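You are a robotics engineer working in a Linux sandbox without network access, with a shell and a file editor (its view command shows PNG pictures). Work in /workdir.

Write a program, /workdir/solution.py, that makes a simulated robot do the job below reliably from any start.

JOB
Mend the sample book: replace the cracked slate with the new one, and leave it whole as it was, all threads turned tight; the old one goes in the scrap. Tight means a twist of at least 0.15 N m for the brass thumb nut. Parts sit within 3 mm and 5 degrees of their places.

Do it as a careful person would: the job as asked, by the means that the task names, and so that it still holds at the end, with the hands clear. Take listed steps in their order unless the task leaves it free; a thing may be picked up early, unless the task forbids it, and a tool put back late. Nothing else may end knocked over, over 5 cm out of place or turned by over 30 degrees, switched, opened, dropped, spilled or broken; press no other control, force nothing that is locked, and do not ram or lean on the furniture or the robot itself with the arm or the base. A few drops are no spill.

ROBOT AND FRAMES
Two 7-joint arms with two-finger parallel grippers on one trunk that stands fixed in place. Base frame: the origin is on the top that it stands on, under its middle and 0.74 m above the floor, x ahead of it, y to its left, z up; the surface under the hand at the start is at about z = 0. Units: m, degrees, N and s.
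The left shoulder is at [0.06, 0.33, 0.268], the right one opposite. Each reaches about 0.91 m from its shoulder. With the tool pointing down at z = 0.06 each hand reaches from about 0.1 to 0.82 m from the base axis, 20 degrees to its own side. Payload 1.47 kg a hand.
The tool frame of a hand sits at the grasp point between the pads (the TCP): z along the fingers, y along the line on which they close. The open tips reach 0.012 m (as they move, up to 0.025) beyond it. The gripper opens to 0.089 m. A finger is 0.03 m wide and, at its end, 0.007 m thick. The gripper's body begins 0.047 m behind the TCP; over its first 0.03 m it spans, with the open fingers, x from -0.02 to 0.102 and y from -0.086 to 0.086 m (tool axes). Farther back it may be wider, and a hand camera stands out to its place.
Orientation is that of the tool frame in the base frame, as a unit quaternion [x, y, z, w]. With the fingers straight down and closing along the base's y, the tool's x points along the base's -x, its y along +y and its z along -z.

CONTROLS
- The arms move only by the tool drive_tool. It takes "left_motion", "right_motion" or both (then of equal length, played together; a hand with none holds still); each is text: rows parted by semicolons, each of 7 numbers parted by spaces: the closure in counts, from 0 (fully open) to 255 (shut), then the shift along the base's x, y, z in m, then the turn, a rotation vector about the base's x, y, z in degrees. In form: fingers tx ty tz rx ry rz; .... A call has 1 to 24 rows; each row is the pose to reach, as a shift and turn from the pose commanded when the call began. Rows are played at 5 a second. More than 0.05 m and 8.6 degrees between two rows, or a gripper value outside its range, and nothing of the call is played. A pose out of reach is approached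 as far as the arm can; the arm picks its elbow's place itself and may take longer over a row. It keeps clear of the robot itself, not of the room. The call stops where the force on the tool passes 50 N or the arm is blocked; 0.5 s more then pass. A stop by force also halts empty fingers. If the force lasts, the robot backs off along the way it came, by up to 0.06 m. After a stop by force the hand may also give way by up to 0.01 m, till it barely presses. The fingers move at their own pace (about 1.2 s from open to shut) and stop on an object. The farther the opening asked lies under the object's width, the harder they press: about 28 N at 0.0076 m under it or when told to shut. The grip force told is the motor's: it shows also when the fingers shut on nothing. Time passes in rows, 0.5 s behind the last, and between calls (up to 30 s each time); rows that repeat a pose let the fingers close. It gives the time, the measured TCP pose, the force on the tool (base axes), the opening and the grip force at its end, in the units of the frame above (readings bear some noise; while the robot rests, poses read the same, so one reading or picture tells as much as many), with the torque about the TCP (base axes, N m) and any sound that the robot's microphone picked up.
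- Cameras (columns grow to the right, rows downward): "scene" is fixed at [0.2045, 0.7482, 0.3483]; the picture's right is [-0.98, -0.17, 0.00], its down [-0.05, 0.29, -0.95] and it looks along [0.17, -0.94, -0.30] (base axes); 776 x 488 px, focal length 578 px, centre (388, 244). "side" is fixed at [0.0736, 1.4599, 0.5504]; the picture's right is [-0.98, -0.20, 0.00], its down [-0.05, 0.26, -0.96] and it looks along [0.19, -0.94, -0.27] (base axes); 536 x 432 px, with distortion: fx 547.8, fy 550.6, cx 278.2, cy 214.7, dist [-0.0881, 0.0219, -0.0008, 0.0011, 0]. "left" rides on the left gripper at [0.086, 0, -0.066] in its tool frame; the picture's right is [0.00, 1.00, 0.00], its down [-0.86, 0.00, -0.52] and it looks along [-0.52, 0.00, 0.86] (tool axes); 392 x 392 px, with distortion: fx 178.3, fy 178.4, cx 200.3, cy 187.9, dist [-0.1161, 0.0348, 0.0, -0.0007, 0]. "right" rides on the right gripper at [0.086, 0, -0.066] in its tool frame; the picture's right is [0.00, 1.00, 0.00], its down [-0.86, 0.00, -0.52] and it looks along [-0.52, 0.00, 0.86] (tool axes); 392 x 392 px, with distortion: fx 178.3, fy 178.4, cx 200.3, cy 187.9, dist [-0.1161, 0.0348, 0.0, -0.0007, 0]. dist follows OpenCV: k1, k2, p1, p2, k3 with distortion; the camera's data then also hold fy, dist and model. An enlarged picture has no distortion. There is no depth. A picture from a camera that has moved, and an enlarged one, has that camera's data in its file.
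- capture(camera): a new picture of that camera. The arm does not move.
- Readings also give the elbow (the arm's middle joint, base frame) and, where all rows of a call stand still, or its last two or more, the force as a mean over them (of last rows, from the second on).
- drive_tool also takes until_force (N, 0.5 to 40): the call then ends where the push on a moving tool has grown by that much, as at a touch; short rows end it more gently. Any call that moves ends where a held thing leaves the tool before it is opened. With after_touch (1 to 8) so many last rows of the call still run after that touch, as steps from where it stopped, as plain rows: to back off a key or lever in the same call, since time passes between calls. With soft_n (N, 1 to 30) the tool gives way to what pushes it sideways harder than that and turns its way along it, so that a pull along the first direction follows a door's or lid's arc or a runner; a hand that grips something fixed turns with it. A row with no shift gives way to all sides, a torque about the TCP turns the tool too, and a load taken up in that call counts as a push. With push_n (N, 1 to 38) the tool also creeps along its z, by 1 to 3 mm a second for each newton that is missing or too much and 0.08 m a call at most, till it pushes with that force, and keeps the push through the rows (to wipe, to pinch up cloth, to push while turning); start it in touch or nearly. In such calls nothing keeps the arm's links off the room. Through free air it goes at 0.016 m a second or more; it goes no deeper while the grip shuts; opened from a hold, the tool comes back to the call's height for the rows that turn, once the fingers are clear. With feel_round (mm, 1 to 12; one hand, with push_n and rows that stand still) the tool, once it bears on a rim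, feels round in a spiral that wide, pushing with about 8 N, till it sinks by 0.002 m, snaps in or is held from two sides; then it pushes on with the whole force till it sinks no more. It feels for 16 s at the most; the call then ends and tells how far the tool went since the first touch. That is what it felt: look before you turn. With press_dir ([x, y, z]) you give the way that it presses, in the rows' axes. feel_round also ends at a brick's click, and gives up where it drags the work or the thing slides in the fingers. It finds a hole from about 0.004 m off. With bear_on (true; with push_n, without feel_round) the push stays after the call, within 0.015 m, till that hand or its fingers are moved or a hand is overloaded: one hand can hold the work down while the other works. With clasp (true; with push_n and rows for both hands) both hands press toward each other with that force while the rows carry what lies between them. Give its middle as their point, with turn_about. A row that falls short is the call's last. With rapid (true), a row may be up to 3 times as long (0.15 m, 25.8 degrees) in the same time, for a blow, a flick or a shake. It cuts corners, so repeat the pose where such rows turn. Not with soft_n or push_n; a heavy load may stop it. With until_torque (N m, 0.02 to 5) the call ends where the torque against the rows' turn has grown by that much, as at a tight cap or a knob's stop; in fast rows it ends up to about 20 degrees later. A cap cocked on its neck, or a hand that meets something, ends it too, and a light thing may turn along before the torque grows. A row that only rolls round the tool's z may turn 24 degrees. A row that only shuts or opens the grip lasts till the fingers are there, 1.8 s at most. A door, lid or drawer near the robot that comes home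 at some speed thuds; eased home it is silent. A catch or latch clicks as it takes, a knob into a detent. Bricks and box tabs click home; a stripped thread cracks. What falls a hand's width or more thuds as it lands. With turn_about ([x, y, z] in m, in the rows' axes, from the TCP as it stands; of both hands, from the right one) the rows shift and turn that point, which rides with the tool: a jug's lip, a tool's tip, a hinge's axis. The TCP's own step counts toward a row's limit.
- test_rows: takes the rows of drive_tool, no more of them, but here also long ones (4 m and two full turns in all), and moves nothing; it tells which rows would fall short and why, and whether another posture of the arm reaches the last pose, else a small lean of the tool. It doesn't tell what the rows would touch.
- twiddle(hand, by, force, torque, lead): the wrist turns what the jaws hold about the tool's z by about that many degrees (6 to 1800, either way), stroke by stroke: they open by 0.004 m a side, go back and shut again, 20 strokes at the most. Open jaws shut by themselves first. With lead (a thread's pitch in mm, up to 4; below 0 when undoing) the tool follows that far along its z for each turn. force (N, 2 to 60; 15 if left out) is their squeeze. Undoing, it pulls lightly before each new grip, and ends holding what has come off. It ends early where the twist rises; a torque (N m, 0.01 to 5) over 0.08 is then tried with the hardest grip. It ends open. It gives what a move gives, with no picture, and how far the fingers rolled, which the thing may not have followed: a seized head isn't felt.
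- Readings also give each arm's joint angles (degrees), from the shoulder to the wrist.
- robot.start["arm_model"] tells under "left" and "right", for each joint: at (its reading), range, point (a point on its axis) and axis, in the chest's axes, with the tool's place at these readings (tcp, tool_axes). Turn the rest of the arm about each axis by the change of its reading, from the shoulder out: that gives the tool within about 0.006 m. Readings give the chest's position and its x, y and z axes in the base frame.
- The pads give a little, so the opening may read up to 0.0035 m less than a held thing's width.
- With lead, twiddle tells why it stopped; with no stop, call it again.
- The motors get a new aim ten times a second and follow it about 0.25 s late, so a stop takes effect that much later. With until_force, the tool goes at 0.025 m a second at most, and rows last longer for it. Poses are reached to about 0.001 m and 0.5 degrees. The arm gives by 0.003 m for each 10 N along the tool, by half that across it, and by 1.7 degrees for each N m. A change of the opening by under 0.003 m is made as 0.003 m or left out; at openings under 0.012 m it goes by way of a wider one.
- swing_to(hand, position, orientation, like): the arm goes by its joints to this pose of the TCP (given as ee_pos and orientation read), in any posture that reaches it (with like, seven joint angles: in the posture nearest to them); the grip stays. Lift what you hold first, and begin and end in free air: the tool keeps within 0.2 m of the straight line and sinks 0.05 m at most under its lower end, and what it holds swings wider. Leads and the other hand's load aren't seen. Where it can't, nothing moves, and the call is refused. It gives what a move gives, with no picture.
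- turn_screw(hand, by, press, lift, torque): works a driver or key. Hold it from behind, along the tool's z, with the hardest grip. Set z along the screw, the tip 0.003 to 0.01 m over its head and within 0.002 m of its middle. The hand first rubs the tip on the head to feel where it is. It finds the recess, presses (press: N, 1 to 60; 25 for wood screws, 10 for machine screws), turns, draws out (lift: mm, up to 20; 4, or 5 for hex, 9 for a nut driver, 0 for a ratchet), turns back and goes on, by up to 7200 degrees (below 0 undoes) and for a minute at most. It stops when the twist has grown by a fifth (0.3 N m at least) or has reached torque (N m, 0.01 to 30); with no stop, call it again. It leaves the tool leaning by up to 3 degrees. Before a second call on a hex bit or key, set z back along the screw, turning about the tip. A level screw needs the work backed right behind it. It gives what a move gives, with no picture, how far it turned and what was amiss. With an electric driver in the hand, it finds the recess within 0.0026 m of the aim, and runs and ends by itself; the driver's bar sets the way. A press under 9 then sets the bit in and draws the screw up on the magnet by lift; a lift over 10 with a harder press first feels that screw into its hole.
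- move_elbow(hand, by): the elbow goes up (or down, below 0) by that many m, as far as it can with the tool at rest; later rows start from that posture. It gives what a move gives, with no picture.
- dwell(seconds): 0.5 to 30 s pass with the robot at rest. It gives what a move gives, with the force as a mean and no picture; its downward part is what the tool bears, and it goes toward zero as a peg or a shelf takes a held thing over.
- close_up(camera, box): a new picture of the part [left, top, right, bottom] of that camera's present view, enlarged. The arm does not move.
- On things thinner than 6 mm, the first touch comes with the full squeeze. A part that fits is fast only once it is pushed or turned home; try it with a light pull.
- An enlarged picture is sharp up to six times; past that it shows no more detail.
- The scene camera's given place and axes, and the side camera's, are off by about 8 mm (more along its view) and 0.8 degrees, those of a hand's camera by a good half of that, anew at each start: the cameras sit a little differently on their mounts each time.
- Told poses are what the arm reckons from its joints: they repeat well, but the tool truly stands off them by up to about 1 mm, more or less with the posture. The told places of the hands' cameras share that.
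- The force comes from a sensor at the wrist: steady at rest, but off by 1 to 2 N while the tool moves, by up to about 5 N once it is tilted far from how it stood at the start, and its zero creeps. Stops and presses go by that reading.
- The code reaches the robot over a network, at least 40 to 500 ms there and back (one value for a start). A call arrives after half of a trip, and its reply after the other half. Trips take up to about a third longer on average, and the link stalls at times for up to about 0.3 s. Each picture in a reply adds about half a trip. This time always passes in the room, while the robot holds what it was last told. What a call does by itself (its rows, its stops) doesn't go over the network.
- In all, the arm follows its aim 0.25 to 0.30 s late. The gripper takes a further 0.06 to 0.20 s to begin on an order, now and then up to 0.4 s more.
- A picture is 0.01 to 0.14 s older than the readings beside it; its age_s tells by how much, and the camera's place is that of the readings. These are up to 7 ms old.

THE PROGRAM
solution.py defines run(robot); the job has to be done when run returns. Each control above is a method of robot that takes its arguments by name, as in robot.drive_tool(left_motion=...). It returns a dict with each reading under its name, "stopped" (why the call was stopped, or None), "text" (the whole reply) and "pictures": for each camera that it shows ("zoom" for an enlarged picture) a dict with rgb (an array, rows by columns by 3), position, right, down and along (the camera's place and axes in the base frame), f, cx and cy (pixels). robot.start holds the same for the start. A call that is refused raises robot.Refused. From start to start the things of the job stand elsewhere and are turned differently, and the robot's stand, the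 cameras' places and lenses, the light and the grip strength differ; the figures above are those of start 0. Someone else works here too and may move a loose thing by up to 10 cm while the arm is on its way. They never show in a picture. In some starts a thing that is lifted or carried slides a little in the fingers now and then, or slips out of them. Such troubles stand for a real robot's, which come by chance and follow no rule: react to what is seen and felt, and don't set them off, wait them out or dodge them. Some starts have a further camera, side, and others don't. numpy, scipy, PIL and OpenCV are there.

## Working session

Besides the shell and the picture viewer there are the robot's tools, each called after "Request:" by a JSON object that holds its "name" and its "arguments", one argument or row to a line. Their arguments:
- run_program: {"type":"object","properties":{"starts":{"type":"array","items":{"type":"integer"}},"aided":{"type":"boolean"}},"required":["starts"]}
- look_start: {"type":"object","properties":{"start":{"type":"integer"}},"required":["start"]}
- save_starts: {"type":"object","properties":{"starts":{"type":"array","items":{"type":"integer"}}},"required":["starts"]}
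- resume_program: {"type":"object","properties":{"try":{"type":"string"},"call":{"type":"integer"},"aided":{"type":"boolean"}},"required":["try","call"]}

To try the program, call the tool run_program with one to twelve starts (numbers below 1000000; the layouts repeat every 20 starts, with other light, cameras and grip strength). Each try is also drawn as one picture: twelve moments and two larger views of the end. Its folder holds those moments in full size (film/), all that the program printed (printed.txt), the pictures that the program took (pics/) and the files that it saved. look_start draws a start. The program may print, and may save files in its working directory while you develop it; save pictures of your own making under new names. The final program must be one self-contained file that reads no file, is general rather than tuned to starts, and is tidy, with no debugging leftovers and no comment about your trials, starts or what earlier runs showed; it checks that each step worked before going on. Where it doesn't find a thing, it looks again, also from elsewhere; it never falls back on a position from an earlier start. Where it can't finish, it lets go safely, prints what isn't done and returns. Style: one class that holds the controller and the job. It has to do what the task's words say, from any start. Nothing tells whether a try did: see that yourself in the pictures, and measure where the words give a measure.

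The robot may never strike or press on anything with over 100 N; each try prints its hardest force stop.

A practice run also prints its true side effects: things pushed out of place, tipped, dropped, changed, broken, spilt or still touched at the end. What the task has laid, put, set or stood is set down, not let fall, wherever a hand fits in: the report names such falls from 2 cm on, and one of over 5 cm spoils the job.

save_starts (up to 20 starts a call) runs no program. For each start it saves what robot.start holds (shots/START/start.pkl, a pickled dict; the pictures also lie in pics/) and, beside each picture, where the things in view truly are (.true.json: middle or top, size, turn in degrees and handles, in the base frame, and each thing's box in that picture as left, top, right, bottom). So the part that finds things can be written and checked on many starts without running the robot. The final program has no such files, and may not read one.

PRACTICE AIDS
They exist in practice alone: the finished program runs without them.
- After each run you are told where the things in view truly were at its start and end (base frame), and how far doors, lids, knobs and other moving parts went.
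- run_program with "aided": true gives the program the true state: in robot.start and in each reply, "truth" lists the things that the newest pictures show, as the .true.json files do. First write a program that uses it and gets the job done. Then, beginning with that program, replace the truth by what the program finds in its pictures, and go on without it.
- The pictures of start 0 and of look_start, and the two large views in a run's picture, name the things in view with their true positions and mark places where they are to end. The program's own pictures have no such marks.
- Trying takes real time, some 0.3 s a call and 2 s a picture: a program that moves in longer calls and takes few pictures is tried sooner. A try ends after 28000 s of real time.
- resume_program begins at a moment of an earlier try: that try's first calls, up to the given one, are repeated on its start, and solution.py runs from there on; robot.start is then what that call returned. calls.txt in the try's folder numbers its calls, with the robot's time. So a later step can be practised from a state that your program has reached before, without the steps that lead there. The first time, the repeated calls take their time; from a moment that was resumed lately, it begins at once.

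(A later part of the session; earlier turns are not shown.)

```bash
        (near, far), cost = REACH[self.stance], 0.0
        toll = 1 + 30 * np.maximum(0, 0.13 - self.clearance(self.tall))
        if self.held is not None:
            toll += 40 * np.maximum(0, 0.02 + 0.35 * SIZE[self.held.shape][0] - self.clearance(self.taken(self.held)))
        for fixed in (start, end):
            points = fixed + share * (bends - fixed)
            distance = self.polar(points)[0]
            beyond = np.maximum(0, np.maximum(near + 0.005 - distance, distance - far))
            cost = cost + np.linalg.norm(bends - fixed, axis=1) * (self.on_map(toll, points) + 1000 * beyond).mean(0)
        return np.array([start, bends[np.argmin(cost)], end])

    def travel(self, goal):
        """Rise clear of the work and go over the table to a pose that is clear of it too."""
        self.rise(min(HOVER_HEIGHT, goal[2, 3]))
        start = self.aim
        if self.gap(start, goal) < 0.0015 and np.linalg.norm(self.turn(start, goal)) < 1.0:
            return
        ends = (start, goal)
        way = self.route(start[:2, 3], goal[:2, 3])
        lengths = np.cumsum([0.0, *np.linalg.norm(np.diff(way, axis=0), axis=1) + 1e-9])
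        wrists = [self.wrap(self.yaw(pose) - self.polar(pose[:2, 3])[1]) for pose in ends]
        leans = [Rotation.from_matrix((self.upright((0, 0), 0, self.yaw(pose)).T @ pose)[:3, :3]).as_rotvec()
                 for pose in ends]

        def between(share):
            xy = np.array([np.interp(share * lengths[-1], lengths, way[:, axis]) for axis in (0, 1)])
            z, wrist, lean = ((1 - share) * a + share * b for a, b in ((start[2, 3], goal[2, 3]), wrists, leans))
            return self.from_polar(*self.polar(xy), z, wrist) @ self.nudge(np.r_[0, 0, 0, lean])

        for count in range(2, 200, 2):
            time = np.linspace(0, 1, count + 1)
            poses = [between(share) for share in (time + time ** 2 * (3 - 2 * time)) / 2]
            if all(self.gap(a, b) < 0.04 and np.linalg.norm(self.turn(a, b)) < 8.0
                   for a, b in zip(poses, poses[1:])):
                break
        self.play(poses[1:] + [goal])

    def swing(self, hand, goal, like):
        reply = self.call('swing_to', hand=hand, position=goal[:3, 3].tolist(), like=like,
                          orientation=Rotation.from_matrix(goal[:3, :3]).as_quat().tolist())
        self.aim = self.tool()
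        if reply['stopped']:
            raise RuntimeError('the swing was stopped: ' + reply['stopped'])

    def take_stance(self, stance):
        """Change the wrist's stance, with the hand empty and high over the table."""
        def station(stance, z):
            return self.from_polar(0.2 if stance else 0.3, -20.0, z, 50.0 * stance)

        if stance == self.stance:
            return
        if stance and self.stance:
            self.take_stance(0)
        like = [-20 - 30 * stance, -25, 20 * stance, 130, -168 * stance, -75 if stance else 80, 113 * stance]
        for height in (SWING_HEIGHT, SWING_HEIGHT - 0.05, SWING_HEIGHT + 0.04):
            if self.stance is not None:
                self.travel(station(self.stance, height))
            try:
                self.swing('right', station(stance, height), like)
            except self.robot.Refused:
                continue
            self.stance = stance
            return
        raise RuntimeError('the wrist cannot change its stance')

    def make_ready(self):
        """Raise both hands, draw the left one in over its own base, and bring the right one over the table."""
        lifts = {hand: max(0.0, 0.38 - self.reading[hand + '_ee_pos'][2]) for hand in ('left', 'right')}
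        self.call('drive_tool', **{hand + '_motion': ';'.join('0 0 0 %.4f 0 0 0' % z for z in np.linspace(0, lift, 10))
                                   for hand, lift in lifts.items()})
        self.swing('left', self.upright((0.257, 0.365), 0.52, 10.0), [-10, -35, 0, 110, 0, 100, 0])
        self.swing('right', self.lookouts()[0], [30, -35, 0, 110, 0, 100, 30])
        self.stance = 0

EOF
cat > p_rest.py <<'EOF'
    # ------------------------------------------------------------------ the map of the table

    @staticmethod
    def map_points():
        return np.stack(np.meshgrid(MAP_X, MAP_Y, [0.0], indexing='ij'), -1)[:, :, 0]

    @staticmethod
    def on_map(layer, xy):
        index = np.rint((xy - (MAP_X[0], MAP_Y[0])) / CELL).astype(int)
        return layer[np.clip(index[..., 0], 0, len(MAP_X) - 1), np.clip(index[..., 1], 0, len(MAP_Y) - 1)]

    @staticmethod
    def clearance(blocked):
        return cv2.distanceTransform(np.uint8(~blocked), cv2.DIST_L2, 5) * CELL

    def others(self, thing):
        return [other for other in self.things if other is not thing and other.pose is not None]

    def footprint(self, thing, margin=0.0):
        length, width, _ = BACK_SIZE if thing is self.top else SIZE[thing.shape]
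        local = self.carry(np.linalg.inv(self.level(thing.pose)), self.map_points())
        return (abs(local[..., 0]) < length / 2 + margin) & (abs(local[..., 1]) < width / 2 + margin)

    def taken(self, but, margin=0.0):
        """The cells under the things of the job, other than one."""
        return np.any([self.footprint(thing, margin) for thing in self.others(but)], axis=0)

    def pegs(self):
        """The post and the pin as boxes: the pose of the top face and the size of each."""
        book = self.level(self.top.pose, 0.0)
        return [(book @ self.frame((x, 0, top)), (width, width, top))
                for x, width, top in ((POST_X, POST_WIDTH, POST_TOP), (PIN_X, PIN_WIDTH, PIN_TOP))]

    def room(self, points, but):
        """The distance from each point to the things of the job, other than one; below 0 inside them."""
        length, width, depth = SIZE['tray']
        under_top = self.top.pose[2, 3] - SIZE['plate'][2]
        boxes = self.pegs() + [(self.level(self.top.pose, BACK_SIZE[2]), BACK_SIZE),
                               (self.level(self.top.pose, under_top), (*SIZE['plate'][:2], under_top))]
        for side in (-0.5, 0.5):
            boxes += [(self.tray.pose @ self.frame((side * (length - TRAY_WALL), 0, 0)), (TRAY_WALL, width, depth)),
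                      (self.tray.pose @ self.frame((0, side * (width - TRAY_WALL), 0)), (length, TRAY_WALL, depth))]
        boxes += [(thing.pose, SIZE[thing.shape]) for thing in self.others(but) if thing is not self.tray]
        nearest = np.inf
        for pose, size in boxes:
            excess = abs(self.carry(np.linalg.inv(pose), points) + (0, 0, size[2] / 2)) - np.array(size) / 2
            distance = np.linalg.norm(np.maximum(excess, 0), axis=-1) + np.minimum(excess.max(-1), 0)
            nearest = np.minimum(nearest, distance)
        return nearest

    def hand_room(self, tool, opening, but):
        """The least distance from the hand to the things, other than one; 0 where it would touch the table."""
        tip = self.finger_reach(opening)
        points = [(x, y, -0.047) for x in np.linspace(-0.02, 0.102, 16) for y in np.linspace(-0.06, 0.06, 16)]
        for back in np.linspace(0, tip + 0.047, 18):
            thickness = np.interp(back, (0, 0.04, 0.05), (0.007, 0.015, 0.022))
            points += [(x, side * (opening / 2 + y), tip - back)
                       for x in np.linspace(-0.015, 0.015, 7) for y in (0.001, thickness) for side in (-1, 1)]
        points = self.carry(tool, points)
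        return self.room(points, but).min() if points[:, 2].min() > 0 else 0.0

    def goals(self, thing):
        """The poses, all as good, in which a thing is to end."""
        if thing is self.nut:
            post = self.level(self.top.pose, NUT_TOP) @ self.frame((POST_X, 0, 0))
            return [post @ self.frame((0, 0, 0), yaw) for yaw in range(0, 360, 30)]
        if thing is self.cracked_slate:
            floor = self.level(self.tray.pose, TRAY_FLOOR + SIZE['plate'][2])
            return [floor @ self.frame((0, 0, 0), yaw) for yaw in (0, 180)]
        return [self.shifted(self.top.pose, z=SIZE['plate'][2])]

    def delivers(self, thing, hold, stance, spare=0.0):
        """The goals of a thing that the arm reaches in a stance, if hold is the tool's pose in the thing's frame."""
        return [goal for goal in self.goals(thing) if self.reaches(goal @ hold, stance, spare)]

    def free_spot(self, thing):
        """A pose in which to lay the held thing down: roomy, near, and handy for taking it on to its goal."""
        room = self.clearance(~self.free | self.taken(thing) | self.footprint(self.top, 0.03))
        headroom = self.clearance(self.tall | self.footprint(self.top))
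        length, width, depth = SIZE[thing.shape]
        needs = [(x, y) for x in np.linspace(-length / 2, length / 2, 5) for y in (-width / 2, width / 2)]
        needs += [(x, side * (width / 2 + 0.018)) for x in (-0.015, 0.015) for side in (-1, 1)]
        body = [(x, y) for x in (-0.035, 0.035, 0.105) for y in (-0.08, 0.0, 0.08)]
        spots = self.map_points()[::2, ::2, :2].reshape(-1, 2)
        spots = spots[self.on_map(room, spots) > width / 2]
        lying = self.level(FINGERS_DOWN @ self.in_hand)
        onward = [(way, stance) for way in (0, 180) for stance in REACH
                  if self.delivers(thing, self.frame((0, 0, 0), way), stance)]
        best_cost, best = np.inf, None
        for yaw in range(0, 360, 10):
            offset = self.frame((0, 0, 0), yaw) @ lying
            tools = spots - offset[:2, 3]
            space = np.minimum(
                self.on_map(room, spots[:, None] + np.array(needs) @ offset[:2, :2].T).min(1),
                self.on_map(headroom, tools[:, None] + np.array(body) @ self.frame((0, 0, 0), yaw)[:2, :2].T).min(1) + 0.015)
            handy = np.any([self.leeway(spots, self.yaw(offset) + way, stance) > 0.02 for way, stance in onward], axis=0)
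            usable = (space > 0.012) & (self.leeway(tools, yaw, self.stance) > 0.02)
            cost = (np.linalg.norm(tools - self.aim[:2, 3], axis=1) - 8 * np.minimum(space, 0.04) + 1.0 * ~handy
                    + 0.0005 * abs(self.wrap(yaw - self.yaw(self.aim))) + np.where(usable, 0, np.inf))
            if cost.min() < best_cost:
                best_cost, best = cost.min(), self.frame((*spots[np.argmin(cost)], depth), self.yaw(offset))
        if best is None:
            raise RuntimeError('there is no room to lay the %s down' % thing.name)
        return best

    # ------------------------------------------------------------------ looking for things

    def lookouts(self):
        """High tool poses from which the camera sees the whole of the table's front."""
        lean = self.nudge(np.radians([0, 0, 0, 0, 10, 0]))
        ahead = [self.upright((0.36, y), 0.44, 0.0) @ lean for y in (-0.17, 0.1, -0.45)]
        return ahead + [pose @ self.frame((-0.04, 0, 0.06), turn) for pose, turn in zip(ahead, (40, -40, 40))]

    def sightings(self, view, thing, height):
        """Where a wide view seems to show a thing that lies at this height."""
        return [pose for pose in self.candidates(view, thing, np.array([0.33, -0.17]), 0.52, height, count=3)
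                if not self.claimed(pose, thing)]

    def survey(self):
        """Find the book, the new slate and the tray, and map the bare table."""
        wanted = [(self.top, COVER_TOP), (self.new_slate, SIZE['plate'][2]), (self.tray, SIZE['tray'][2])]
        for number, lookout in enumerate(self.lookouts()):
            self.travel(lookout)
            view = self.look()
            self.free |= self.sample(self.bare_table(view) * view.clear, self.project(view, self.map_points())) > 0.5
            for thing, height in wanted:
                for guess in self.sightings(view, thing, height) if thing.pose is None else []:
                    pose = self.measure(self.look(guess, thing.shape, 0.03), thing, guess)
                    if pose is not None and abs(pose[2, 3] - height) < 0.025:
                        thing.pose = self.level(pose, height)
                        break
            if number >= 2 and all(thing.pose is not None for thing, _ in wanted):
                break
        for thing, _ in wanted:
            if thing.pose is None:
                raise RuntimeError('the %s is nowhere to be seen' % thing.name)
        self.free = cv2.morphologyEx(np.uint8(self.free), cv2.MORPH_CLOSE, np.ones((3, 3), np.uint8)) > 0
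        self.free |= self.taken(None, 0.025)
        self.tall = ~self.free & ~self.footprint(self.top, 0.07)

    def note(self, thing, pose):
        """Remember a thing's measured pose; gives how far that is from the one before."""
        moved = self.gap(pose, thing.pose, axes=2)
        if thing is self.top or thing is self.tray:
            thing.pose = self.level(pose, thing.pose[2, 3])
        elif self.tilt(pose) < 2.5 and pose[2, 2] > 0:
            resting = SIZE[thing.shape][2]
            thing.pose = self.level(pose, resting if pose[2, 3] < resting + 0.0025 else None)
        else:
            thing.pose = pose
        return moved

    def examine(self, thing, place):
        """Look at a place from three sides in turn, to make a thing out near it. False if it is not there."""
        distance, azimuth = self.polar(place[:2, 3])
        views = []
        for wrist in (0.0, -75.0, 75.0):
            self.travel(self.from_polar(np.clip(distance, 0.24, 0.6), azimuth, 0.22, wrist))
            views.append(self.look(place, thing.shape, 0.1))
            pose = self.measure(views[-1], thing, place, span=0.12)
            if pose is not None:
                pose = self.measure(self.look(pose, thing.shape), thing, pose)
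            if pose is not None:
                break
        else:
            pose = self.silhouette_pose(views, thing, place) if thing is self.nut else None
        if pose is not None:
            self.note(thing, pose)
        return pose is not None

    def search(self, thing):
        """Find a thing that is not as it was: first near its last place, then from high up."""
        self.take_stance(0)
        self.set_opening(FULL_OPENING)
        if self.examine(thing, thing.pose):
            return
        for lookout in self.lookouts():
            self.travel(lookout)
            places = self.sightings(self.look(), thing, thing.pose[2, 3])
            for place in sorted(places, key=lambda pose: self.gap(pose, thing.pose)):
                if self.examine(thing, place):
                    return
        raise RuntimeError('the %s is nowhere to be seen' % thing.name)

    def calibrate(self):
        """Work out how the hand's camera truly sits, from pictures of the cover taken all round."""
        cover, sightings = self.top, []
        distance, azimuth = self.polar(cover.pose[:2, 3])
        distance = np.clip(distance, REACH[0][0] + 0.01, REACH[0][1] - 0.04)
        for wrist, aside in ((-75, 0.04), (-25, -0.05), (25, 0.05), (75, -0.04)):
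            self.travel(self.from_polar(distance, azimuth + math.degrees(aside / distance), 0.18, wrist))
            view = self.look(cover.pose, 'plate', 0.03)
            pose = self.measure(view, cover, cover.pose)
            if pose is not None and self.gap(pose, cover.pose) < 0.025:
                sightings.append((view, self.trace(view, cover, pose, 0.002)))
        if len(sightings) < 3:
            self.search(cover)
            return False

        def unpack(values):
            return self.nudge(values[:6]), cover.pose @ self.nudge([*values[6:8], 0, 0, 0, values[8]])

        def misfits(values):
            error, pose = unpack(values)
            return [self.misfit(view, marks, pose, values[9:], view.told @ error) for view, marks in sightings]

        values, slack = np.zeros(11), np.repeat([0.02, 1.0, 0.3], [6, 3, 2])
        for scale in (5.0, 0.3):
            values = self.solve(lambda trial: np.concatenate(misfits(trial)), values, slack, scale)
        if max(np.median(abs(misfit)) for misfit in misfits(values)) > 0.7:
            self.search(cover)
            return False
        self.mount_error, cover.pose = unpack(values)
        return True

    def locate(self, thing):
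        """Hover over a thing and measure its pose; look round for it if it is not as it was."""
        for _ in range(3):
            grips = self.grips(thing)
            if not grips:
                break
            stance, grip = grips[0]
            self.take_stance(stance)
            self.travel(self.upright(grip[:2, 3], HOVER_HEIGHT, self.yaw(grip)))
            pose = self.measure(self.look(thing.pose, thing.shape), thing, thing.pose)
            if pose is None:
                break
            if self.note(thing, pose) < 0.02:
                return
        self.search(thing)

    def locate_past_load(self, thing, yaw, aside):
        """Measure the book's or the tray's pose from beside it, past the load, with the tool at about this yaw."""
        room, headroom = self.clearance(self.taken(self.held)), self.clearance(self.tall)

        def cost(tool):
            xy = tool[:2, 3]
            return (self.gap(tool, self.aim) - 10 * min(self.on_map(room, xy), 0.045)
                    - 10 * min(self.on_map(headroom, xy), 0.12) + 10 * (not self.reaches(tool, self.stance, 0.003)))

        for _ in range(3):
            way = 180 * (abs(self.wrap(yaw - self.yaw(thing.pose))) > 90)
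            over = self.upright(thing.pose[:2, 3], CARRY_HEIGHT, self.yaw(thing.pose) + way)
            beside = [over @ self.frame((back, side * aside, 0)) for back in (-0.025, 0.01) for side in (-1, 1)]
            self.travel(min(beside[:2] if any(self.reaches(tool, self.stance, 0.003) for tool in beside[:2])
                            else beside, key=cost))
            view = self.look(thing.pose, thing.shape)
            pose = self.measure(view, thing, thing.pose)
            if pose is not None:
                pose = self.fit(view, thing, self.level(pose, thing.pose[2, 3]), height_slack=0.0005, tilt_slack=0.2)
            if pose is None:
                break
            if self.note(thing, pose) < 0.02:
                return
        self.lay_aside()
        self.search(thing)
        raise RuntimeError('the %s was not where it had been' % thing.name)

    def inspect_load(self):
        """Measure how the held thing sits in the fingers. False if it cannot be made out."""
        guess = self.tool() @ self.in_hand
        view = self.look(guess, self.held.shape, 0.012)
        pose = self.fit(view, self.held, guess, height_slack=0.003 if self.held.shape == 'plate' else 0.001)
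        if pose is None and self.held.shape == 'plate':
            pose = self.measure(view, self.held, guess)
        if pose is None or self.gap(pose, guess) > 0.04:
            return False
        self.in_hand = np.linalg.inv(self.tool()) @ pose
        if self.tilt(self.in_hand) < 1.5:
            self.in_hand = FINGERS_DOWN @ self.level(FINGERS_DOWN @ self.in_hand)
        return True

    # ------------------------------------------------------------------ taking things up

    def grips(self, thing):
        """The stances and tool poses in which the arm could hold a thing, the handiest first."""
        pose, height = thing.pose, GRIP_HEIGHT[thing.shape]
        if thing.shape == 'plate':
            options = [(abs(x) + 10 * shy, pose @ self.frame((x, 0, height + shy), way) @ FINGERS_DOWN)
                       for x in np.arange(-4, 5) * 0.017 for shy in (0.0, 0.003) for way in (0, 180)]
        else:
            *xy, z = self.carry(pose, (0, 0, -SIZE['nut'][2] / 2))
            lean = math.degrees(math.atan2(pose[1, 2], pose[0, 2]))
            options = [(0.0, self.upright(xy, z + SIZE['nut'][2] / 2 + height, lean + turn))
                       for turn in range(0, 360, 180 if self.tilt(pose) > 10 else 15)]
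        ranked = []
        for (cost, grip), stance in itertools.product(options, REACH):
            leeway = self.leeway(grip[:2, 3], self.yaw(grip), stance)
            if leeway >= 0:
                relayed = not self.delivers(thing, np.linalg.inv(self.level(pose)) @ self.level(grip), stance)
                cost += 0.008 * relayed + 0.002 * (stance != self.stance) + 0.003 * abs(stance) - 0.01 * leeway
                ranked.append((cost + 0.002 * (1 - math.cos(math.radians(self.yaw(grip) - self.polar(grip[:2, 3])[1]))),
                               stance, grip))
        return [(stance, grip) for _, stance, grip in sorted(ranked, key=lambda option: option[0])]

    def clear_grip(self, thing):
        """The handiest stance, tool pose and opening at which the fingers have room; None if they have none."""
        width = SIZE[thing.shape][1]
        if self.tilt(thing.pose) < 35 or thing is self.nut:
            for (stance, grip), opening in itertools.product(self.grips(thing), (OPENING[thing.shape], width + 0.007)):
                if (self.hand_room(grip, opening, thing) > 0.0015 * (1 + self.misses)
                        and self.hand_room(grip, width, thing) > 0):
                    return stance, grip, opening
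        return None

    def drag_free(self, thing):
        """Slide a thing that leaves the fingers no room away from its neighbours, by pressing on its top."""
        length, width, depth = SIZE[thing.shape]
        outline = self.carry(thing.pose, self.rectangle(length, width, 0.01, 0.0)[0]) * (1, 1, 0) + (0, 0, depth / 2)
        unknown = self.clearance(~self.free)

        def freedom(shift):
            paths = outline + np.linspace(0.25, 1, 4)[:, None, None] * shift
            return np.minimum(self.room(paths, thing), self.on_map(unknown, paths[..., :2])).min(1).sum()

        shifts = [0.03 * np.array([math.cos(angle), math.sin(angle), 0]) for angle in np.radians(range(0, 360, 15))]
        *xy, top = thing.pose[:3, 3]
        touches = [self.upright(xy, top + self.finger_reach(0.0), self.yaw(thing.pose) + turn) for turn in range(0, 360, 30)]
        options = [(freedom(shift) + min(self.hand_room(touch, 0.0, thing), 0.01) - 0.002 * abs(stance), stance, touch, shift)
                   for shift in sorted(shifts, key=freedom)[-6:] for touch in touches for stance in REACH
                   if self.reaches(touch, stance) and self.reaches(self.shifted(touch, *shift), stance)]
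        if not options:
            raise RuntimeError('the %s is out of reach' % thing.name)
        _, stance, touch, shift = max(options, key=lambda option: option[0])
        self.take_stance(stance)
        self.travel(self.at_height(touch, HOVER_HEIGHT))
        self.set_opening(0.0)
        self.move(self.shifted(touch, z=0.025))
        if self.move(self.shifted(touch, z=-0.008), step=0.002, until_force=3.0):
            self.play([self.aim] * 4 + self.line(self.shifted(self.aim, *shift), 0.002, 6.0), push_n=7.0)
            thing.pose = self.shifted(thing.pose, *shift)
        self.rise()
        self.set_opening(OPENING[thing.shape])
        self.misses = 0

    def lower_open_hand(self, stance, grip, opening, thing):
        """Bring the open fingers down either side of a thing."""
        self.take_stance(stance)
        self.travel(self.at_height(grip, max(HOVER_HEIGHT, grip[2, 3] + 0.03)))
        self.set_opening(opening)
        self.move(grip @ self.frame((0, 0, -0.025)))
        if self.move(grip, step=0.005, until_force=5.0) and self.gap(self.tool(), grip) > 0.003:
            raise RuntimeError('the fingers met something on the way to the %s' % thing.name)

    def close_on(self, thing):
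        self.set_opening(0.0)
        if not self.holds(thing):
            raise RuntimeError('the fingers missed the %s' % thing.name)

    def take_up(self, thing):
        """Count a thing as held, and no longer as part of the book."""
        self.held, self.in_hand = thing, np.linalg.inv(self.tool()) @ thing.pose
        if thing is self.top:
            self.top = self.thing('sample', 'plate', None, self.shifted(thing.pose, z=-SIZE['plate'][2]))
            self.things.append(self.top)

    def lift(self):
        """Raise the load just clear of the post, gently while anything may catch it; let go if it is caught."""
        thing, start = self.held, self.aim
        body = self.carry(start @ self.in_hand, self.vertices(thing.shape))
        needed = POST_TOP + 0.012 - body[:, 2].min()
        gently = needed if self.room(body, thing).min() < 0.015 else min(needed, 0.01)
        if gently > 0.003 and self.move(self.shifted(start, z=gently), step=0.005, until_force=7.0):
            self.let_go()
            raise RuntimeError('the %s is caught' % thing.name)
        self.rise(start[2, 3] + needed)

    def pick(self, thing):
        """Take a thing that has just been located and lift it, or else make room to take it."""
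        if thing is self.nut and self.on_post():
            return self.unscrew()
        choice = self.clear_grip(thing)
        if choice is None and thing is self.top:
            raise RuntimeError('the fingers have no room at the book')
        if choice is None:
            return self.drag_free(thing)
        self.misses += thing is not self.top
        self.lower_open_hand(*choice, thing)
        unloaded = self.force()
        self.close_on(thing)
        self.misses = 0
        x, y, _ = (self.force() - unloaded) / SIDE_STIFFNESS
        self.take_up(thing)
        self.move(self.shifted(self.aim, x, y, 0.002))
        self.lift()

    # ------------------------------------------------------------------ putting things down

    def let_go(self):
        thing, self.held = self.held, None
        thing.pose = self.level(self.tool() @ self.in_hand)
        self.set_opening(OPENING[thing.shape])
        self.move(self.aim @ self.frame((0, 0, -0.025)), step=0.008)
        self.rise()

    def carry_over(self, pose):
        """Bring the load level over a pose, no lower than it is carried now."""
        tool = pose @ np.linalg.inv(self.in_hand)
        self.travel(self.at_height(tool, max(CARRY_HEIGHT, self.aim[2, 3])))

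    def lay_down(self, lying):
        """Lay the held thing down in a level pose. False if something is in the way."""
        self.carry_over(lying)
        clear = 0.012 if self.inspect_load() else 0.04
        goal = self.level(self.tool() @ self.in_hand, lying[2, 3]) @ np.linalg.inv(self.in_hand)
        self.move(self.shifted(goal, z=0.045))
        if not self.move(self.shifted(goal, z=clear), step=0.005, until_force=3.0):
            if not self.move(self.shifted(goal, z=-0.007), step=0.0015, until_force=3.0):
                raise RuntimeError('the %s found nothing to rest on' % self.held.name)
        if self.tool()[2, 3] > goal[2, 3] + clear / 2:
            self.lift()
            return False
        self.let_go()
        return True

    def tip_down(self, lying):
        """Set down a thing that is held askew, leaning it so that it settles on a face."""
        thing = self.held
        over = self.upright(lying[:2, 3], CARRY_HEIGHT, self.yaw(lying) - self.yaw(FINGERS_DOWN @ self.in_hand))
        self.travel(over)
        if self.tilt(self.in_hand) > 50:
            self.move(over @ self.nudge(np.radians([0, 0, 0, 0, 45, 0])))
        lowest = self.carry(self.aim @ self.in_hand, self.vertices(thing.shape))[:, 2].min()
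        ground = self.shifted(self.aim, z=-lowest)
        self.move(self.shifted(ground, z=0.025))
        self.move(self.shifted(ground, z=-0.008), step=0.002, until_force=3.0)
        self.let_go()
        thing.pose = self.level(thing.pose, lying[2, 3])
        return True

    def lay_aside(self):
        """Lay the held thing on a free part of the table."""
        thing = self.held
        for _ in range(3):
            spot = self.free_spot(thing)
            if self.lay_down(spot) if self.tilt(self.in_hand) < 20 else self.tip_down(spot):
                return
            thing.pose = spot
            self.free &= ~self.footprint(thing)
        raise RuntimeError('no free place was found for the %s' % thing.name)

    def reachable_goal(self):
        """The goal nearest in turn that the load can be brought to as it is held; None if there is none."""
        hold, now = np.linalg.inv(self.in_hand), self.aim @ self.in_hand
        goals = self.delivers(self.held, hold, self.stance, spare=-0.003) if self.tilt(self.in_hand) < 8 else []
        return min(goals, key=lambda goal: abs(self.wrap(self.yaw(goal) - self.yaw(now))), default=None)

    def scrap_plate(self):
        """Lay the held plate in the middle of the tray."""
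        if self.reachable_goal() is not None:
            self.locate_past_load(self.tray, self.yaw(self.reachable_goal() @ np.linalg.inv(self.in_hand)), 0.125)
        if self.reachable_goal() is None:
            return self.lay_aside()
        if not self.lay_down(self.reachable_goal()):
            raise RuntimeError('something is in the way in the tray')

    def line_up(self, seat):
        """Hold the load just over the post; gives the tool pose that would put it at seat."""
        for _ in range(3):
            self.travel(self.at_height(seat @ np.linalg.inv(self.in_hand), CARRY_HEIGHT))
            before = self.in_hand
            if not self.inspect_load() or self.tilt(self.in_hand) > 8 or abs(self.in_hand[0, 3]) > 0.015:
                break
            if self.gap(before, self.in_hand) < 0.003:
                return seat @ np.linalg.inv(self.in_hand)
        name = self.held.name
        self.lay_aside()
        raise RuntimeError('the %s has shifted in the fingers' % name)

    def grope(self, goal, count, torque):
        """The goal after one more step of a spiral; given the torque of what bears, only that hole takes the step."""
        angles = np.sqrt(11.0 * np.array([count, count + 1]))
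        step = np.diff(0.00014 * angles * np.exp(1j * angles))[0]
        if torque is None:
            return self.shifted(goal, step.real, step.imag)
        plate = goal @ self.in_hand
        span = math.copysign(PIN_X - POST_X, -torque @ plate[:3, 1])
        swing = self.frame((0.6 * step.real, step.imag / 2, 0), math.degrees(step.imag / span))
        return plate @ swing @ np.linalg.inv(self.in_hand)

    def feed(self, goal, start, end, both_holes=False):
        """Work the load's underside down from one height to another: yield to side forces, feel round where it bears.

        Gives the goal as corrected, and whether the load got there.
        """
        seated = (goal @ self.in_hand)[2, 3] - SIZE[self.held.shape][2]
        height, lag, ledge, count = start, np.zeros(2), np.inf, 0
        self.move(self.shifted(goal, z=height - seated), step=0.004, rest=3)
        force, moment = self.force(), self.moment()
        while count < 45:
            push, tool = self.force() - force, self.tool()
            sideways = np.linalg.norm(push[:2])
            if push[2] < 1.5:
                if height <= end:
                    return self.shifted(goal, *lag), True
                height = max(end, height - 0.0012)
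                if sideways > 1.0:
                    goal = self.shifted(goal, *push[:2] / SIDE_STIFFNESS)
                else:
                    lag = np.clip(lag + 0.7 * (goal - tool)[:2, 3], -0.0012, 0.0012)
            elif sideways > 6.0:
                break
            else:
                if tool[2, 3] < ledge - 0.0015:
                    ledge, count = tool[2, 3], 0
                goal = self.grope(goal, count, self.moment() - moment if both_holes else None)
                height += 0.0005 * (push[2] > 4.0)
                count += 1
            self.move(self.shifted(goal, *lag, height - seated), rest=3)
        return self.shifted(goal, *(lag + push[:2] / SIDE_STIFFNESS)), False

    def thread_plate(self):
        """Put the held plate on the book's post and pin, and let go once it lies on the stack."""
        plate = self.held
        if self.reachable_goal() is not None and abs(self.in_hand[0, 3]) < 0.012:
            self.locate_past_load(self.top, self.yaw(self.top.pose @ np.linalg.inv(self.in_hand)), 0.09)
        if self.reachable_goal() is None or abs(self.in_hand[0, 3]) >= 0.012:
            return self.lay_aside()
        goal, on = self.feed(self.line_up(self.reachable_goal()), POST_TOP + 0.003, POST_TOP - 0.0035)
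        if on:
            goal, on = self.feed(goal, PIN_TOP + 0.0025, POST_SHOULDER - 0.003, both_holes=True)
        if on and not self.move(self.shifted(goal, z=0.003), step=0.003, until_force=4.0):
            self.move(self.shifted(goal, z=-0.005), step=0.001, until_force=3.0)
        if not on or abs(self.tool()[2, 3] - goal[2, 3]) > 0.003:
            raise RuntimeError('the %s does not go home' % plate.name)
        self.let_go()

    # ------------------------------------------------------------------ the nut

    def rolled(self, tool, angle):
        """A tool pose turned anticlockwise, as seen from above, and risen as the thread does."""
        return self.shifted(tool @ self.frame((0, 0, 0), -angle), z=THREAD_PITCH * angle / 360)

    def grasp_nut(self, tightening):
        """Bring the open fingers round the nut on its post; gives that pose and the turn of one stroke."""
        stance = self.grips(self.nut)[0][0]
        first, last = STROKE[stance][::-1] if tightening else STROKE[stance]
        height = np.clip(self.nut.pose[2, 3], NUT_TOP, NUT_TOP + THREAD_LENGTH) + GRIP_HEIGHT['nut']
        grip = self.from_polar(*self.polar(self.nut.pose[:2, 3]), height, first)
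        self.lower_open_hand(stance, grip, OPENING['nut'], self.nut)
        return grip, last - first

    def unscrew(self):
        """Turn the nut off its post, stroke by stroke, under a light pull that tells when it is free."""
        nut, pull = self.nut, 0.0012
        grip, stroke = self.grasp_nut(tightening=False)
        for _ in range(math.ceil(9 * 360 / stroke)):
            self.move(grip, turn_step=22.0, rest=3)
            unloaded = self.force()
            self.close_on(nut)
            self.move(self.shifted(self.rolled(grip, 10.0), z=pull), turn_step=10.0)
            self.move(self.shifted(self.rolled(grip, stroke), z=pull), turn_step=22.0, rest=3)
            if (self.force() - unloaded)[2] > -1.8:
                if not self.move(self.shifted(self.aim, z=0.008), step=0.001, until_force=3.0):
                    nut.pose = self.level(self.shifted(self.tool(), z=-GRIP_HEIGHT['nut']))
                    self.take_up(nut)
                    return self.lift()
            self.set_opening(OPENING['nut'])
            grip = self.at_height(grip, self.rolled(grip, stroke)[2, 3])
        raise RuntimeError('the nut does not come off')

    def start_nut(self):
        """Put the held nut on the post and give it its first turn."""
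        if self.reachable_goal() is not None:
            yaws = [self.yaw(self.top.pose) + way for way in (0, 180)]
            self.locate_past_load(self.top, max(yaws, key=lambda yaw: self.leeway(self.top.pose[:2, 3], yaw, self.stance)), 0.06)
        if self.reachable_goal() is None:
            return self.lay_aside()
        last, first = STROKE[self.stance]
        *post, height = self.reachable_goal()[:3, 3]
        yaw = self.polar(post)[1] + first + self.yaw(FINGERS_DOWN @ self.in_hand)
        goal = self.line_up(self.frame((*post, height + THREAD_LENGTH), yaw))
        goal, _ = self.feed(goal, POST_TOP + 0.003, POST_TOP - 0.003)
        pressed = self.at_height(goal, min(self.aim[2, 3], self.tool()[2, 3]) - 0.002)
        self.move(pressed, step=0.001)
        self.move(self.rolled(pressed, last - first), turn_step=12.0, until_torque=SNUG_TORQUE)
        self.let_go()

    def tighten(self):
        """Turn the nut down, stroke by stroke, till it twice withstands the tightening torque."""
        grip, stroke = self.grasp_nut(tightening=True)
        for _ in range(math.ceil(9 * 360 / -stroke)):
            self.move(grip, turn_step=22.0)
            self.close_on(self.nut)
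            end = self.shifted(self.rolled(grip, stroke), z=-0.0002)
            tight = (self.move(end, turn_step=12.0, until_torque=SNUG_TORQUE)
                     and all(self.move(end, turn_step=2.0, until_torque=TIGHT_TORQUE) for _ in range(2)))
            self.set_opening(OPENING['nut'])
            if tight:
                self.nut.pose = self.at_height(self.nut.pose, NUT_TOP)
                return self.rise()
            grip = self.at_height(grip, max(self.rolled(grip, stroke)[2, 3], NUT_TOP + GRIP_HEIGHT['nut']))
        self.rise()
        raise RuntimeError('the nut does not come tight')

    # ------------------------------------------------------------------ the job

    def on_post(self):
        seat = self.goals(self.nut)[0]
        return self.gap(self.nut.pose, seat, axes=2) < 0.005 and self.tilt(self.nut.pose) < 15

    def within_tray(self, thing):
        corners = self.carry(np.linalg.inv(self.tray.pose) @ thing.pose, self.vertices(thing.shape))
        return bool(np.all(abs(corners[:, :2]) < np.array(SIZE['tray'][:2]) / 2) and np.all(corners[:, 2] < 0))

    def is_aside(self, thing):
        """Whether a thing lies flat on the table, with room round it."""
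        body = self.carry(thing.pose, self.vertices(thing.shape))
        return (body[:, 2].max() < SIZE[thing.shape][2] + 0.006 and self.room(body, thing).min() > 0.02
                and not self.within_tray(thing))

    def is_scrapped(self, plate):
        if self.within_tray(plate):
            self.search(self.tray)
        return self.within_tray(plate)

    def is_in_book(self, plate):
        """Whether a plate lies in its place on the stack; if so, it counts as the book's top from now on."""
        seat = self.goals(plate)[0]
        if self.gap(plate.pose, seat) > 0.004 or np.linalg.norm(self.turn(plate.pose, seat)) > 3:
            return False
        self.things = self.others(self.top)
        plate.pose, self.top = self.level(plate.pose, seat[2, 3]), plate
        return True

    def recover(self):
        """After a mishap, get the hand clear, with its load if it still has one."""
        if self.held is not None:
            return self.lift()
        if self.closure == 255:
            self.set_opening(min(max(self.width() + 0.014, OPENING['nut']), FULL_OPENING))
        self.rise()

    def attempt(self, step, tries=4):
        """Repeat a step until it reports success."""
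        troubled = False
        for _ in range(tries):
            try:
                if troubled:
                    self.recover()
                troubled = False
                if step() is not False:
                    return
            except (RuntimeError, self.robot.Refused) as trouble:
                print('Trying again:', trouble)
                troubled = True
        raise RuntimeError('a step failed %d times' % tries)

    def bring(self, thing, arrived, put):
        """Move a thing with put until a picture shows that it has arrived."""
        def step():
            if self.held is None:
                self.locate(thing)
                if arrived(thing):
                    return True
                self.pick(thing)
            if self.held is not None:
                put()
            return False

        self.attempt(step, tries=20)

    def open_book(self):
        """Take off the nut and the plates down to the cracked slate; gives the plates laid aside."""
        def nut_is_off(nut):
            if self.on_post() or nut.pose[2, 3] < NUT_TOP - 0.01:
                return self.is_aside(nut)
            self.search(self.top)
            return False

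        self.nut.pose = self.goals(self.nut)[0]
        self.bring(self.nut, nut_is_off, self.lay_aside)
        lifted = []
        while self.top.pose[2, 3] > BACK_SIZE[2] + SIZE['plate'][2] / 2:
            plate = self.top
            self.attempt(lambda: self.locate(plate))
            if np.linalg.norm((plate.colour - SLATE)[:2]) < 0.15:
                plate.name, plate.colour, self.cracked_slate = 'cracked slate', self.new_slate.colour, plate
                return lifted
            self.bring(plate, self.is_aside, self.lay_aside)
            lifted.append(plate)
        raise RuntimeError('there is no slate in the book')

    def fasten(self):
        """Screw the nut on. False if it came tight before it was down on the cover."""
        self.bring(self.nut, lambda nut: self.on_post(), self.start_nut)
        self.tighten()
        self.locate(self.nut)
        if self.on_post() and self.nut.pose[2, 3] < NUT_TOP + THREAD_LENGTH / 2:
            return True
        self.bring(self.nut, self.is_aside, self.lay_aside)
        return False

    def mend(self):
        self.attempt(self.make_ready)
        self.attempt(self.survey, tries=2)
        self.attempt(self.calibrate)
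        lifted = self.open_book()
        self.to_do.pop(0)
        self.bring(self.cracked_slate, self.is_scrapped, self.scrap_plate)
        self.to_do.pop(0)
        self.bring(self.new_slate, self.is_in_book, self.thread_plate)
        self.to_do.pop(0)
        for plate in reversed(lifted):
            self.bring(plate, self.is_in_book, self.thread_plate)
        self.to_do.pop(0)
        self.attempt(self.fasten)
        self.to_do.pop(0)

    def withdraw(self):
        """Lay down what the hand holds, and lift it clear."""
        self.recover()
        if self.held is not None:
            self.lay_aside()
        self.rise(HOVER_HEIGHT + 0.06)

    def run(self):
        for stage in (self.mend, lambda: self.attempt(self.withdraw)):
            try:
                stage()
            except RuntimeError as trouble:
                print('Stopped:', trouble)
        print('Not done: ' + '; '.join(self.to_do) if self.to_do else 'The book is mended.')


def run(robot):
    BookMender(robot).run()
EOF
cat p_head.py p_pictures.py p_finding.py p_rest.py > main.py; rm p_*.py
cat > e.py <<'EOF'
from ed import *
sub("view.told @ self.mount_error[view.hand]","view.told @ self.mount_error")
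method('look','''
    def look(self, pose=None, shape=None, margin=0.02):
        """A picture from the hand's camera; with a pose and a shape, enlarged round that thing."""
        if pose is None:
            return self.read_picture(self.call('capture', camera='right')['pictures']['right'])
        wide = SimpleNamespace(lens=self.lens, told=self.tool() @ self.bracket)
        length, width, _ = SIZE[shape]
        pixels = self.project(wide, self.carry(pose, self.corners(length + 2 * margin, width + 2 * margin)))
        limit = np.array(self.lens['rgb'].shape[1::-1])
        pixels = np.clip(pixels, 0, limit)
        side = np.clip(np.ptp(pixels, axis=0).max(), limit.min() / 6, limit.min())
        corner = np.clip((pixels.min(0) + pixels.max(0) - side) / 2, 0, limit - side)
        box = [int(edge) for edge in (*corner, *(corner + side))]
        return self.read_picture(self.call('close_up', camera='right', box=box)['pictures']['zoom'])
''')
sub("SimpleNamespace(hand=self.hand, lens=picture,","SimpleNamespace(lens=picture,")
sub("if self.hand not in self.table_colour:","if self.table_colour is None:")
sub("self.table_colour[self.hand]","self.table_colour",n=2)
sub('''    def finger_hulls(self):
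        """Convex bodies that hold the fingers and the gripper's front, in the base frame."""
        inner = self.width() / 2
        tip = 0.026 - 3.6 * (self.width() - 0.03) ** 2
''','''    @staticmethod
    def finger_reach(opening):
        """How far the tips stand beyond the TCP."""
        return 0.025 - 3.6 * (opening - 0.03) ** 2

    def finger_hulls(self):
        """Convex bodies that hold the fingers and the gripper's front, in the base frame."""
        inner, tip = self.width() / 2, self.finger_reach(self.width()) + 0.001
''')
sub('''    # ------------------------------------------------------------------ finding things''','''    def paper(self, view, darkest=-0.3):
        return self.likeness(view.colours, PAPER, 0.09) * (view.colours[..., 2] > darkest)

    def coloured_like(self, view, thing):
        if thing.colour is None:
            return 1 - np.maximum(self.paper(view), self.bare_table(view))
        spread = 0.3 if thing.shape == 'nut' else 0.06 + 0.25 * np.linalg.norm(thing.colour[:2])
        return self.likeness(view.colours, thing.colour, spread)

    # ------------------------------------------------------------------ finding things''')
sub('''        paper = self.likeness(view.colours, PAPER, 0.09) * (view.colours[..., 2] > -0.3)
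        if thing.colour is None:
            own = 1 - np.maximum(paper, self.bare_table(view))
        else:
            own = self.likeness(view.colours, thing.colour, 0.3 if thing.shape == 'nut' else
                                0.06 + 0.25 * np.linalg.norm(thing.colour[:2]))
        clear = self.clear_for(view, thing)
        layers = [self.sample(np.float32((layer - 0.5) * clear), pixels) for layer in (own, paper)]
''','''        clear = self.clear_for(view, thing)
        layers = [self.sample(np.float32((layer - 0.5) * clear), pixels)
                  for layer in (self.coloured_like(view, thing), self.paper(view))]
''')
sub('''    @staticmethod
    def rectangle(''','''    def label_poses(self, view):
        """The poses, however tilted, of plates whose labels could make the white quadrangles of an enlarged view."""
        lens, poses = view.lens, []
        matrix = np.array([[lens['f'], 0, lens['cx'] - 0.5], [0, lens['f'], lens['cy'] - 0.5], [0, 0, 1]])
        for darkest in (-0.1, -0.4):
            mask = np.uint8(self.paper(view, darkest) * view.clear > 0.5)
            for contour in cv2.findContours(mask, cv2.RETR_EXTERNAL, cv2.CHAIN_APPROX_NONE)[0]:
                hull = cv2.convexHull(contour, clockwise=True)
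                quad = cv2.approxPolyDP(hull, 0.025 * cv2.arcLength(hull, True), True)[:, 0].astype(float)
                if len(quad) != 4 or cv2.contourArea(hull) < 250:
                    continue
                for first in range(4):
                    _, turns, shifts, errors = cv2.solvePnPGeneric(
                        self.corners(*LABEL_SIZE), np.roll(quad, first, axis=0), matrix, None, flags=cv2.SOLVEPNP_IPPE)
                    for turn, shift, error in zip(turns, shifts, errors):
                        pose = self.camera(view) @ self.nudge(np.r_[shift[:, 0], turn[:, 0]])
                        pose = pose @ self.frame(np.negative(LABEL_CENTRE))
                        known = any(self.gap(pose, other) < 0.004 and abs(self.turn(pose, other)).max() < 4
                                    for other in poses)
                        if error < 2.5 and pose[2, 2] > -0.2 and -0.02 < pose[2, 3] < 0.12 and not known:
                            poses.append(pose)
        return poses

    @staticmethod
    def rectangle(''')
sub('''        good = abs(self.misfit(view, marks, pose, change[6:])) < (1.0 if plate else 2.0)
''','''        good = abs(self.misfit(view, marks, pose, change[6:])) < (1.3 if plate else 2.0)
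''')
sub('''            return pose if confirmed[[0, 1, 4, 5]].sum() >= 2 and confirmed[[2, 3, 6, 7]].sum() >= 3 else None
''','''            ends, sides = confirmed[[0, 1, 4, 5]], confirmed[[2, 3, 6, 7]]
            return pose if ends[:2].any() and ends[2:].any() and sides.sum() >= 2 and confirmed.sum() >= 5 else None
''')
method('measure','''
    def claimed(self, pose, thing):
        """Whether another thing that could be mistaken for this one is known to lie there."""
        return any(other is not self.held and (thing.colour is None or other.colour is thing.colour)
                   and self.gap(pose, other.pose, axes=2) < 0.02 for other in self.others(thing))

    def measure(self, view, thing, guess, span=0.04):
        """The thing's pose in an enlarged view, at or near guess; None if it is not there."""
        def starts():
            yield guess, {}
            if thing.shape == 'plate':
                for pose in sorted(self.label_poses(view), key=lambda pose: self.gap(pose, guess))[:10]:
                    yield pose, {'height_slack': 0.01, 'tilt_slack': 10.0}
            for height in (guess[2, 3], *((0.03, 0.055, NUT_TOP) if thing is self.nut else ())):
                for pose in self.candidates(view, thing, guess[:2, 3], span, height):
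                    yield pose, {}

        for start, slack in starts():
            pose = self.fit(view, thing, start, **slack)
            if pose is None or self.claimed(pose, thing):
                continue
            if thing.shape != 'plate':
                return pose
            colour = self.colour_of(view, thing, pose)
            if thing.colour is None and abs(pose[2, 3] - guess[2, 3]) < 0.007:
                thing.colour = colour
            if thing.colour is not None and np.linalg.norm((colour - thing.colour)[:2]) < 0.16:
                return pose
        return None

    def silhouette_pose(self, views, thing, place):
        """The pose, however tilted, in which a thing near place best covers its colour in several views; or None."""
        body, layers = self.vertices(thing.shape) + (0, 0, SIZE[thing.shape][2] / 2), []
        pegs = [self.carry(pose, np.vstack([self.corners(length, width, z) for z in (0, self.top.pose[2, 3] - top)]))
                for pose, (length, width, top) in self.pegs() if top > self.top.pose[2, 3]]
        for view in views:
            layers.append((2 * self.coloured_like(view, thing) - 1) * view.clear * self.uncovered(view, pegs))
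        grid = np.moveaxis(np.mgrid[-0.12:0.12:0.003, -0.12:0.12:0.003, 0.003:0.1:0.003], 0, -1) + (*place[:2, 3], 0)
        votes = sum(self.sample(cv2.blur(layer, (15, 15)), self.project(view, grid.reshape(len(grid), -1, 3)))
                    for view, layer in zip(views, layers))
        start = self.frame(grid.reshape(-1, 3)[np.argmax(votes)])
        sums = [np.cumsum(layer, axis=1) for layer in layers]

        def cover(change):
            points = self.carry(start @ self.nudge(change), body)
            return [self.enclosed(total, self.project(view, points)) for view, total in zip(views, sums)]

        simplex = np.vstack([np.zeros(6), np.diag([0.004] * 3 + [0.3] * 3)])
        turns = [(0, 0, 0)] + [lean * np.array([math.cos(way), math.sin(way), 0]) for lean in (0.6, 1.3)
                               for way in np.radians(range(0, 360, 60))]
        best = min((minimize(lambda change: -sum(inside for inside, _ in cover(change)), np.zeros(6), method='Nelder-Mead',
                             options={'initial_simplex': simplex + np.r_[0, 0, 0, turn], 'maxfev': 250})
                    for turn in turns), key=lambda result: result.fun)
        if -best.fun < 0.5 * sum(area for _, area in cover(best.x)):
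            return None
        pose = start @ self.nudge(best.x)
        return (pose if pose[2, 2] > 0 else pose @ FINGERS_DOWN) @ self.frame((0, 0, SIZE[thing.shape][2] / 2))

    @staticmethod
    def enclosed(row_sums, pixels):
        """The sum of an image, given summed along its rows, over the convex hull of pixels; and that hull's area."""
        hull = cv2.convexHull(np.float32(pixels))[:, 0]
        hull = np.roll(hull, -np.argmin(hull[:, 1]), axis=0)
        bottom, (height, width) = np.argmax(hull[:, 1]), row_sums.shape
        rows = np.arange(max(0, math.ceil(hull[0, 1])), min(height, math.ceil(hull[bottom, 1])))
        sides = [np.interp(rows, side[:, 1], side[:, 0]) for side in (hull[:bottom + 1], np.vstack([hull[bottom:], hull[:1]])[::-1])]
        left, right = (row_sums[rows, np.clip(np.rint(edge).astype(int), 0, width - 1)]
                       for edge in (np.minimum(*sides), np.maximum(*sides)))
        return float(np.sum(right - left)), cv2.contourArea(hull)
''')
EOF
python3 e.py && python3 -c "import main" && wc -l main.py && grep -n "self.hand\b\|flipped\|book_hand\|self.cover" main.py
```

```text
: 'stopped in row 8 (right hand): the torque grew by the amount asked; the commanded pose is now the measured one', 'stopped in row 8 (right hand)': 'the torque grew by the amount asked; the commanded
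: "stopped in row 7 (right hand): the force on the tool changed by as much as was asked; the commanded pose now lies on the row's line, as far along as the tool go", 'stopped in row 7 (right hand)': "
   fit 17 thumb nut (426.7 -99.4 80.1 y-132.34 t0.00,-0.00)  truth [0.427, -0.099, 0.073] -132.0 0
   fit 18 thumb nut (330.1 -40.4 126.4 y139.87 t-0.07,0.17)  truth [0.33, -0.04, 0.119] -17.0 0
   fit 19 thumb nut (329.2 -40.5 13.9 y139.87 t0.00,-0.00)  truth [0.33, -0.04, 0.007] -17.0 0
   fit 54 thumb nut (329.1 -40.2 13.9 y139.87 t0.00,-0.00)  truth [0.33, -0.04, 0.007] -17.0 0
   fit 56 thumb nut (426.5 -99.4 104.6 y-160.08 t-0.24,0.12)  truth [0.426, -0.1, 0.097] 39.0 0
   fit 9 thumb nut (343.7 -124.8 80.3 y-77.72 t-0.00,-0.00)  truth [0.344, -0.125, 0.073] -78.0 0
   fit 10 thumb nut (221.4 -120.5 124.5 y159.61 t0.07,-0.04)  truth [0.221, -0.121, 0.117] -29.0 0
   fit 11 thumb nut (221.3 -121.2 14.2 y159.02 t0.00,-0.00)  truth [0.221, -0.121, 0.007] -29.0 0
   fit 37 thumb nut (221.2 -121.2 14.3 y159.02 t-0.00,0.00)  truth [0.221, -0.121, 0.007] -29.0 0
   fit 39 thumb nut (343.6 -125.4 104.4 y-142.25 t-0.15,-0.00)  truth [0.343, -0.126, 0.097] 30.0 0
   fit 10 thumb nut (286.8 -107.4 79.7 y-150.06 t0.00,-0.00)  truth [0.288, -0.106, 0.073] -150.0 0
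   fit 17 thumb nut (293.2 -104.8 79.8 y-0.00 t-0.00,0.00)  truth [0.292, -0.105, 0.08] -44.0 40
   fit 20 thumb nut (293.1 -106.9 83.8 y-0.00 t-0.00,-0.00)  truth [0.292, -0.105, 0.08] -44.0 40
   fit 23 thumb nut (331.0 -202.8 14.4 y0.00 t0.00,0.00)  truth [0.332, -0.201, 0.007] -132.0 0
1395 main.py
44:# The arm's stances: the wrist plain (0) or, for work near the shoulder, flipped to either side.
```

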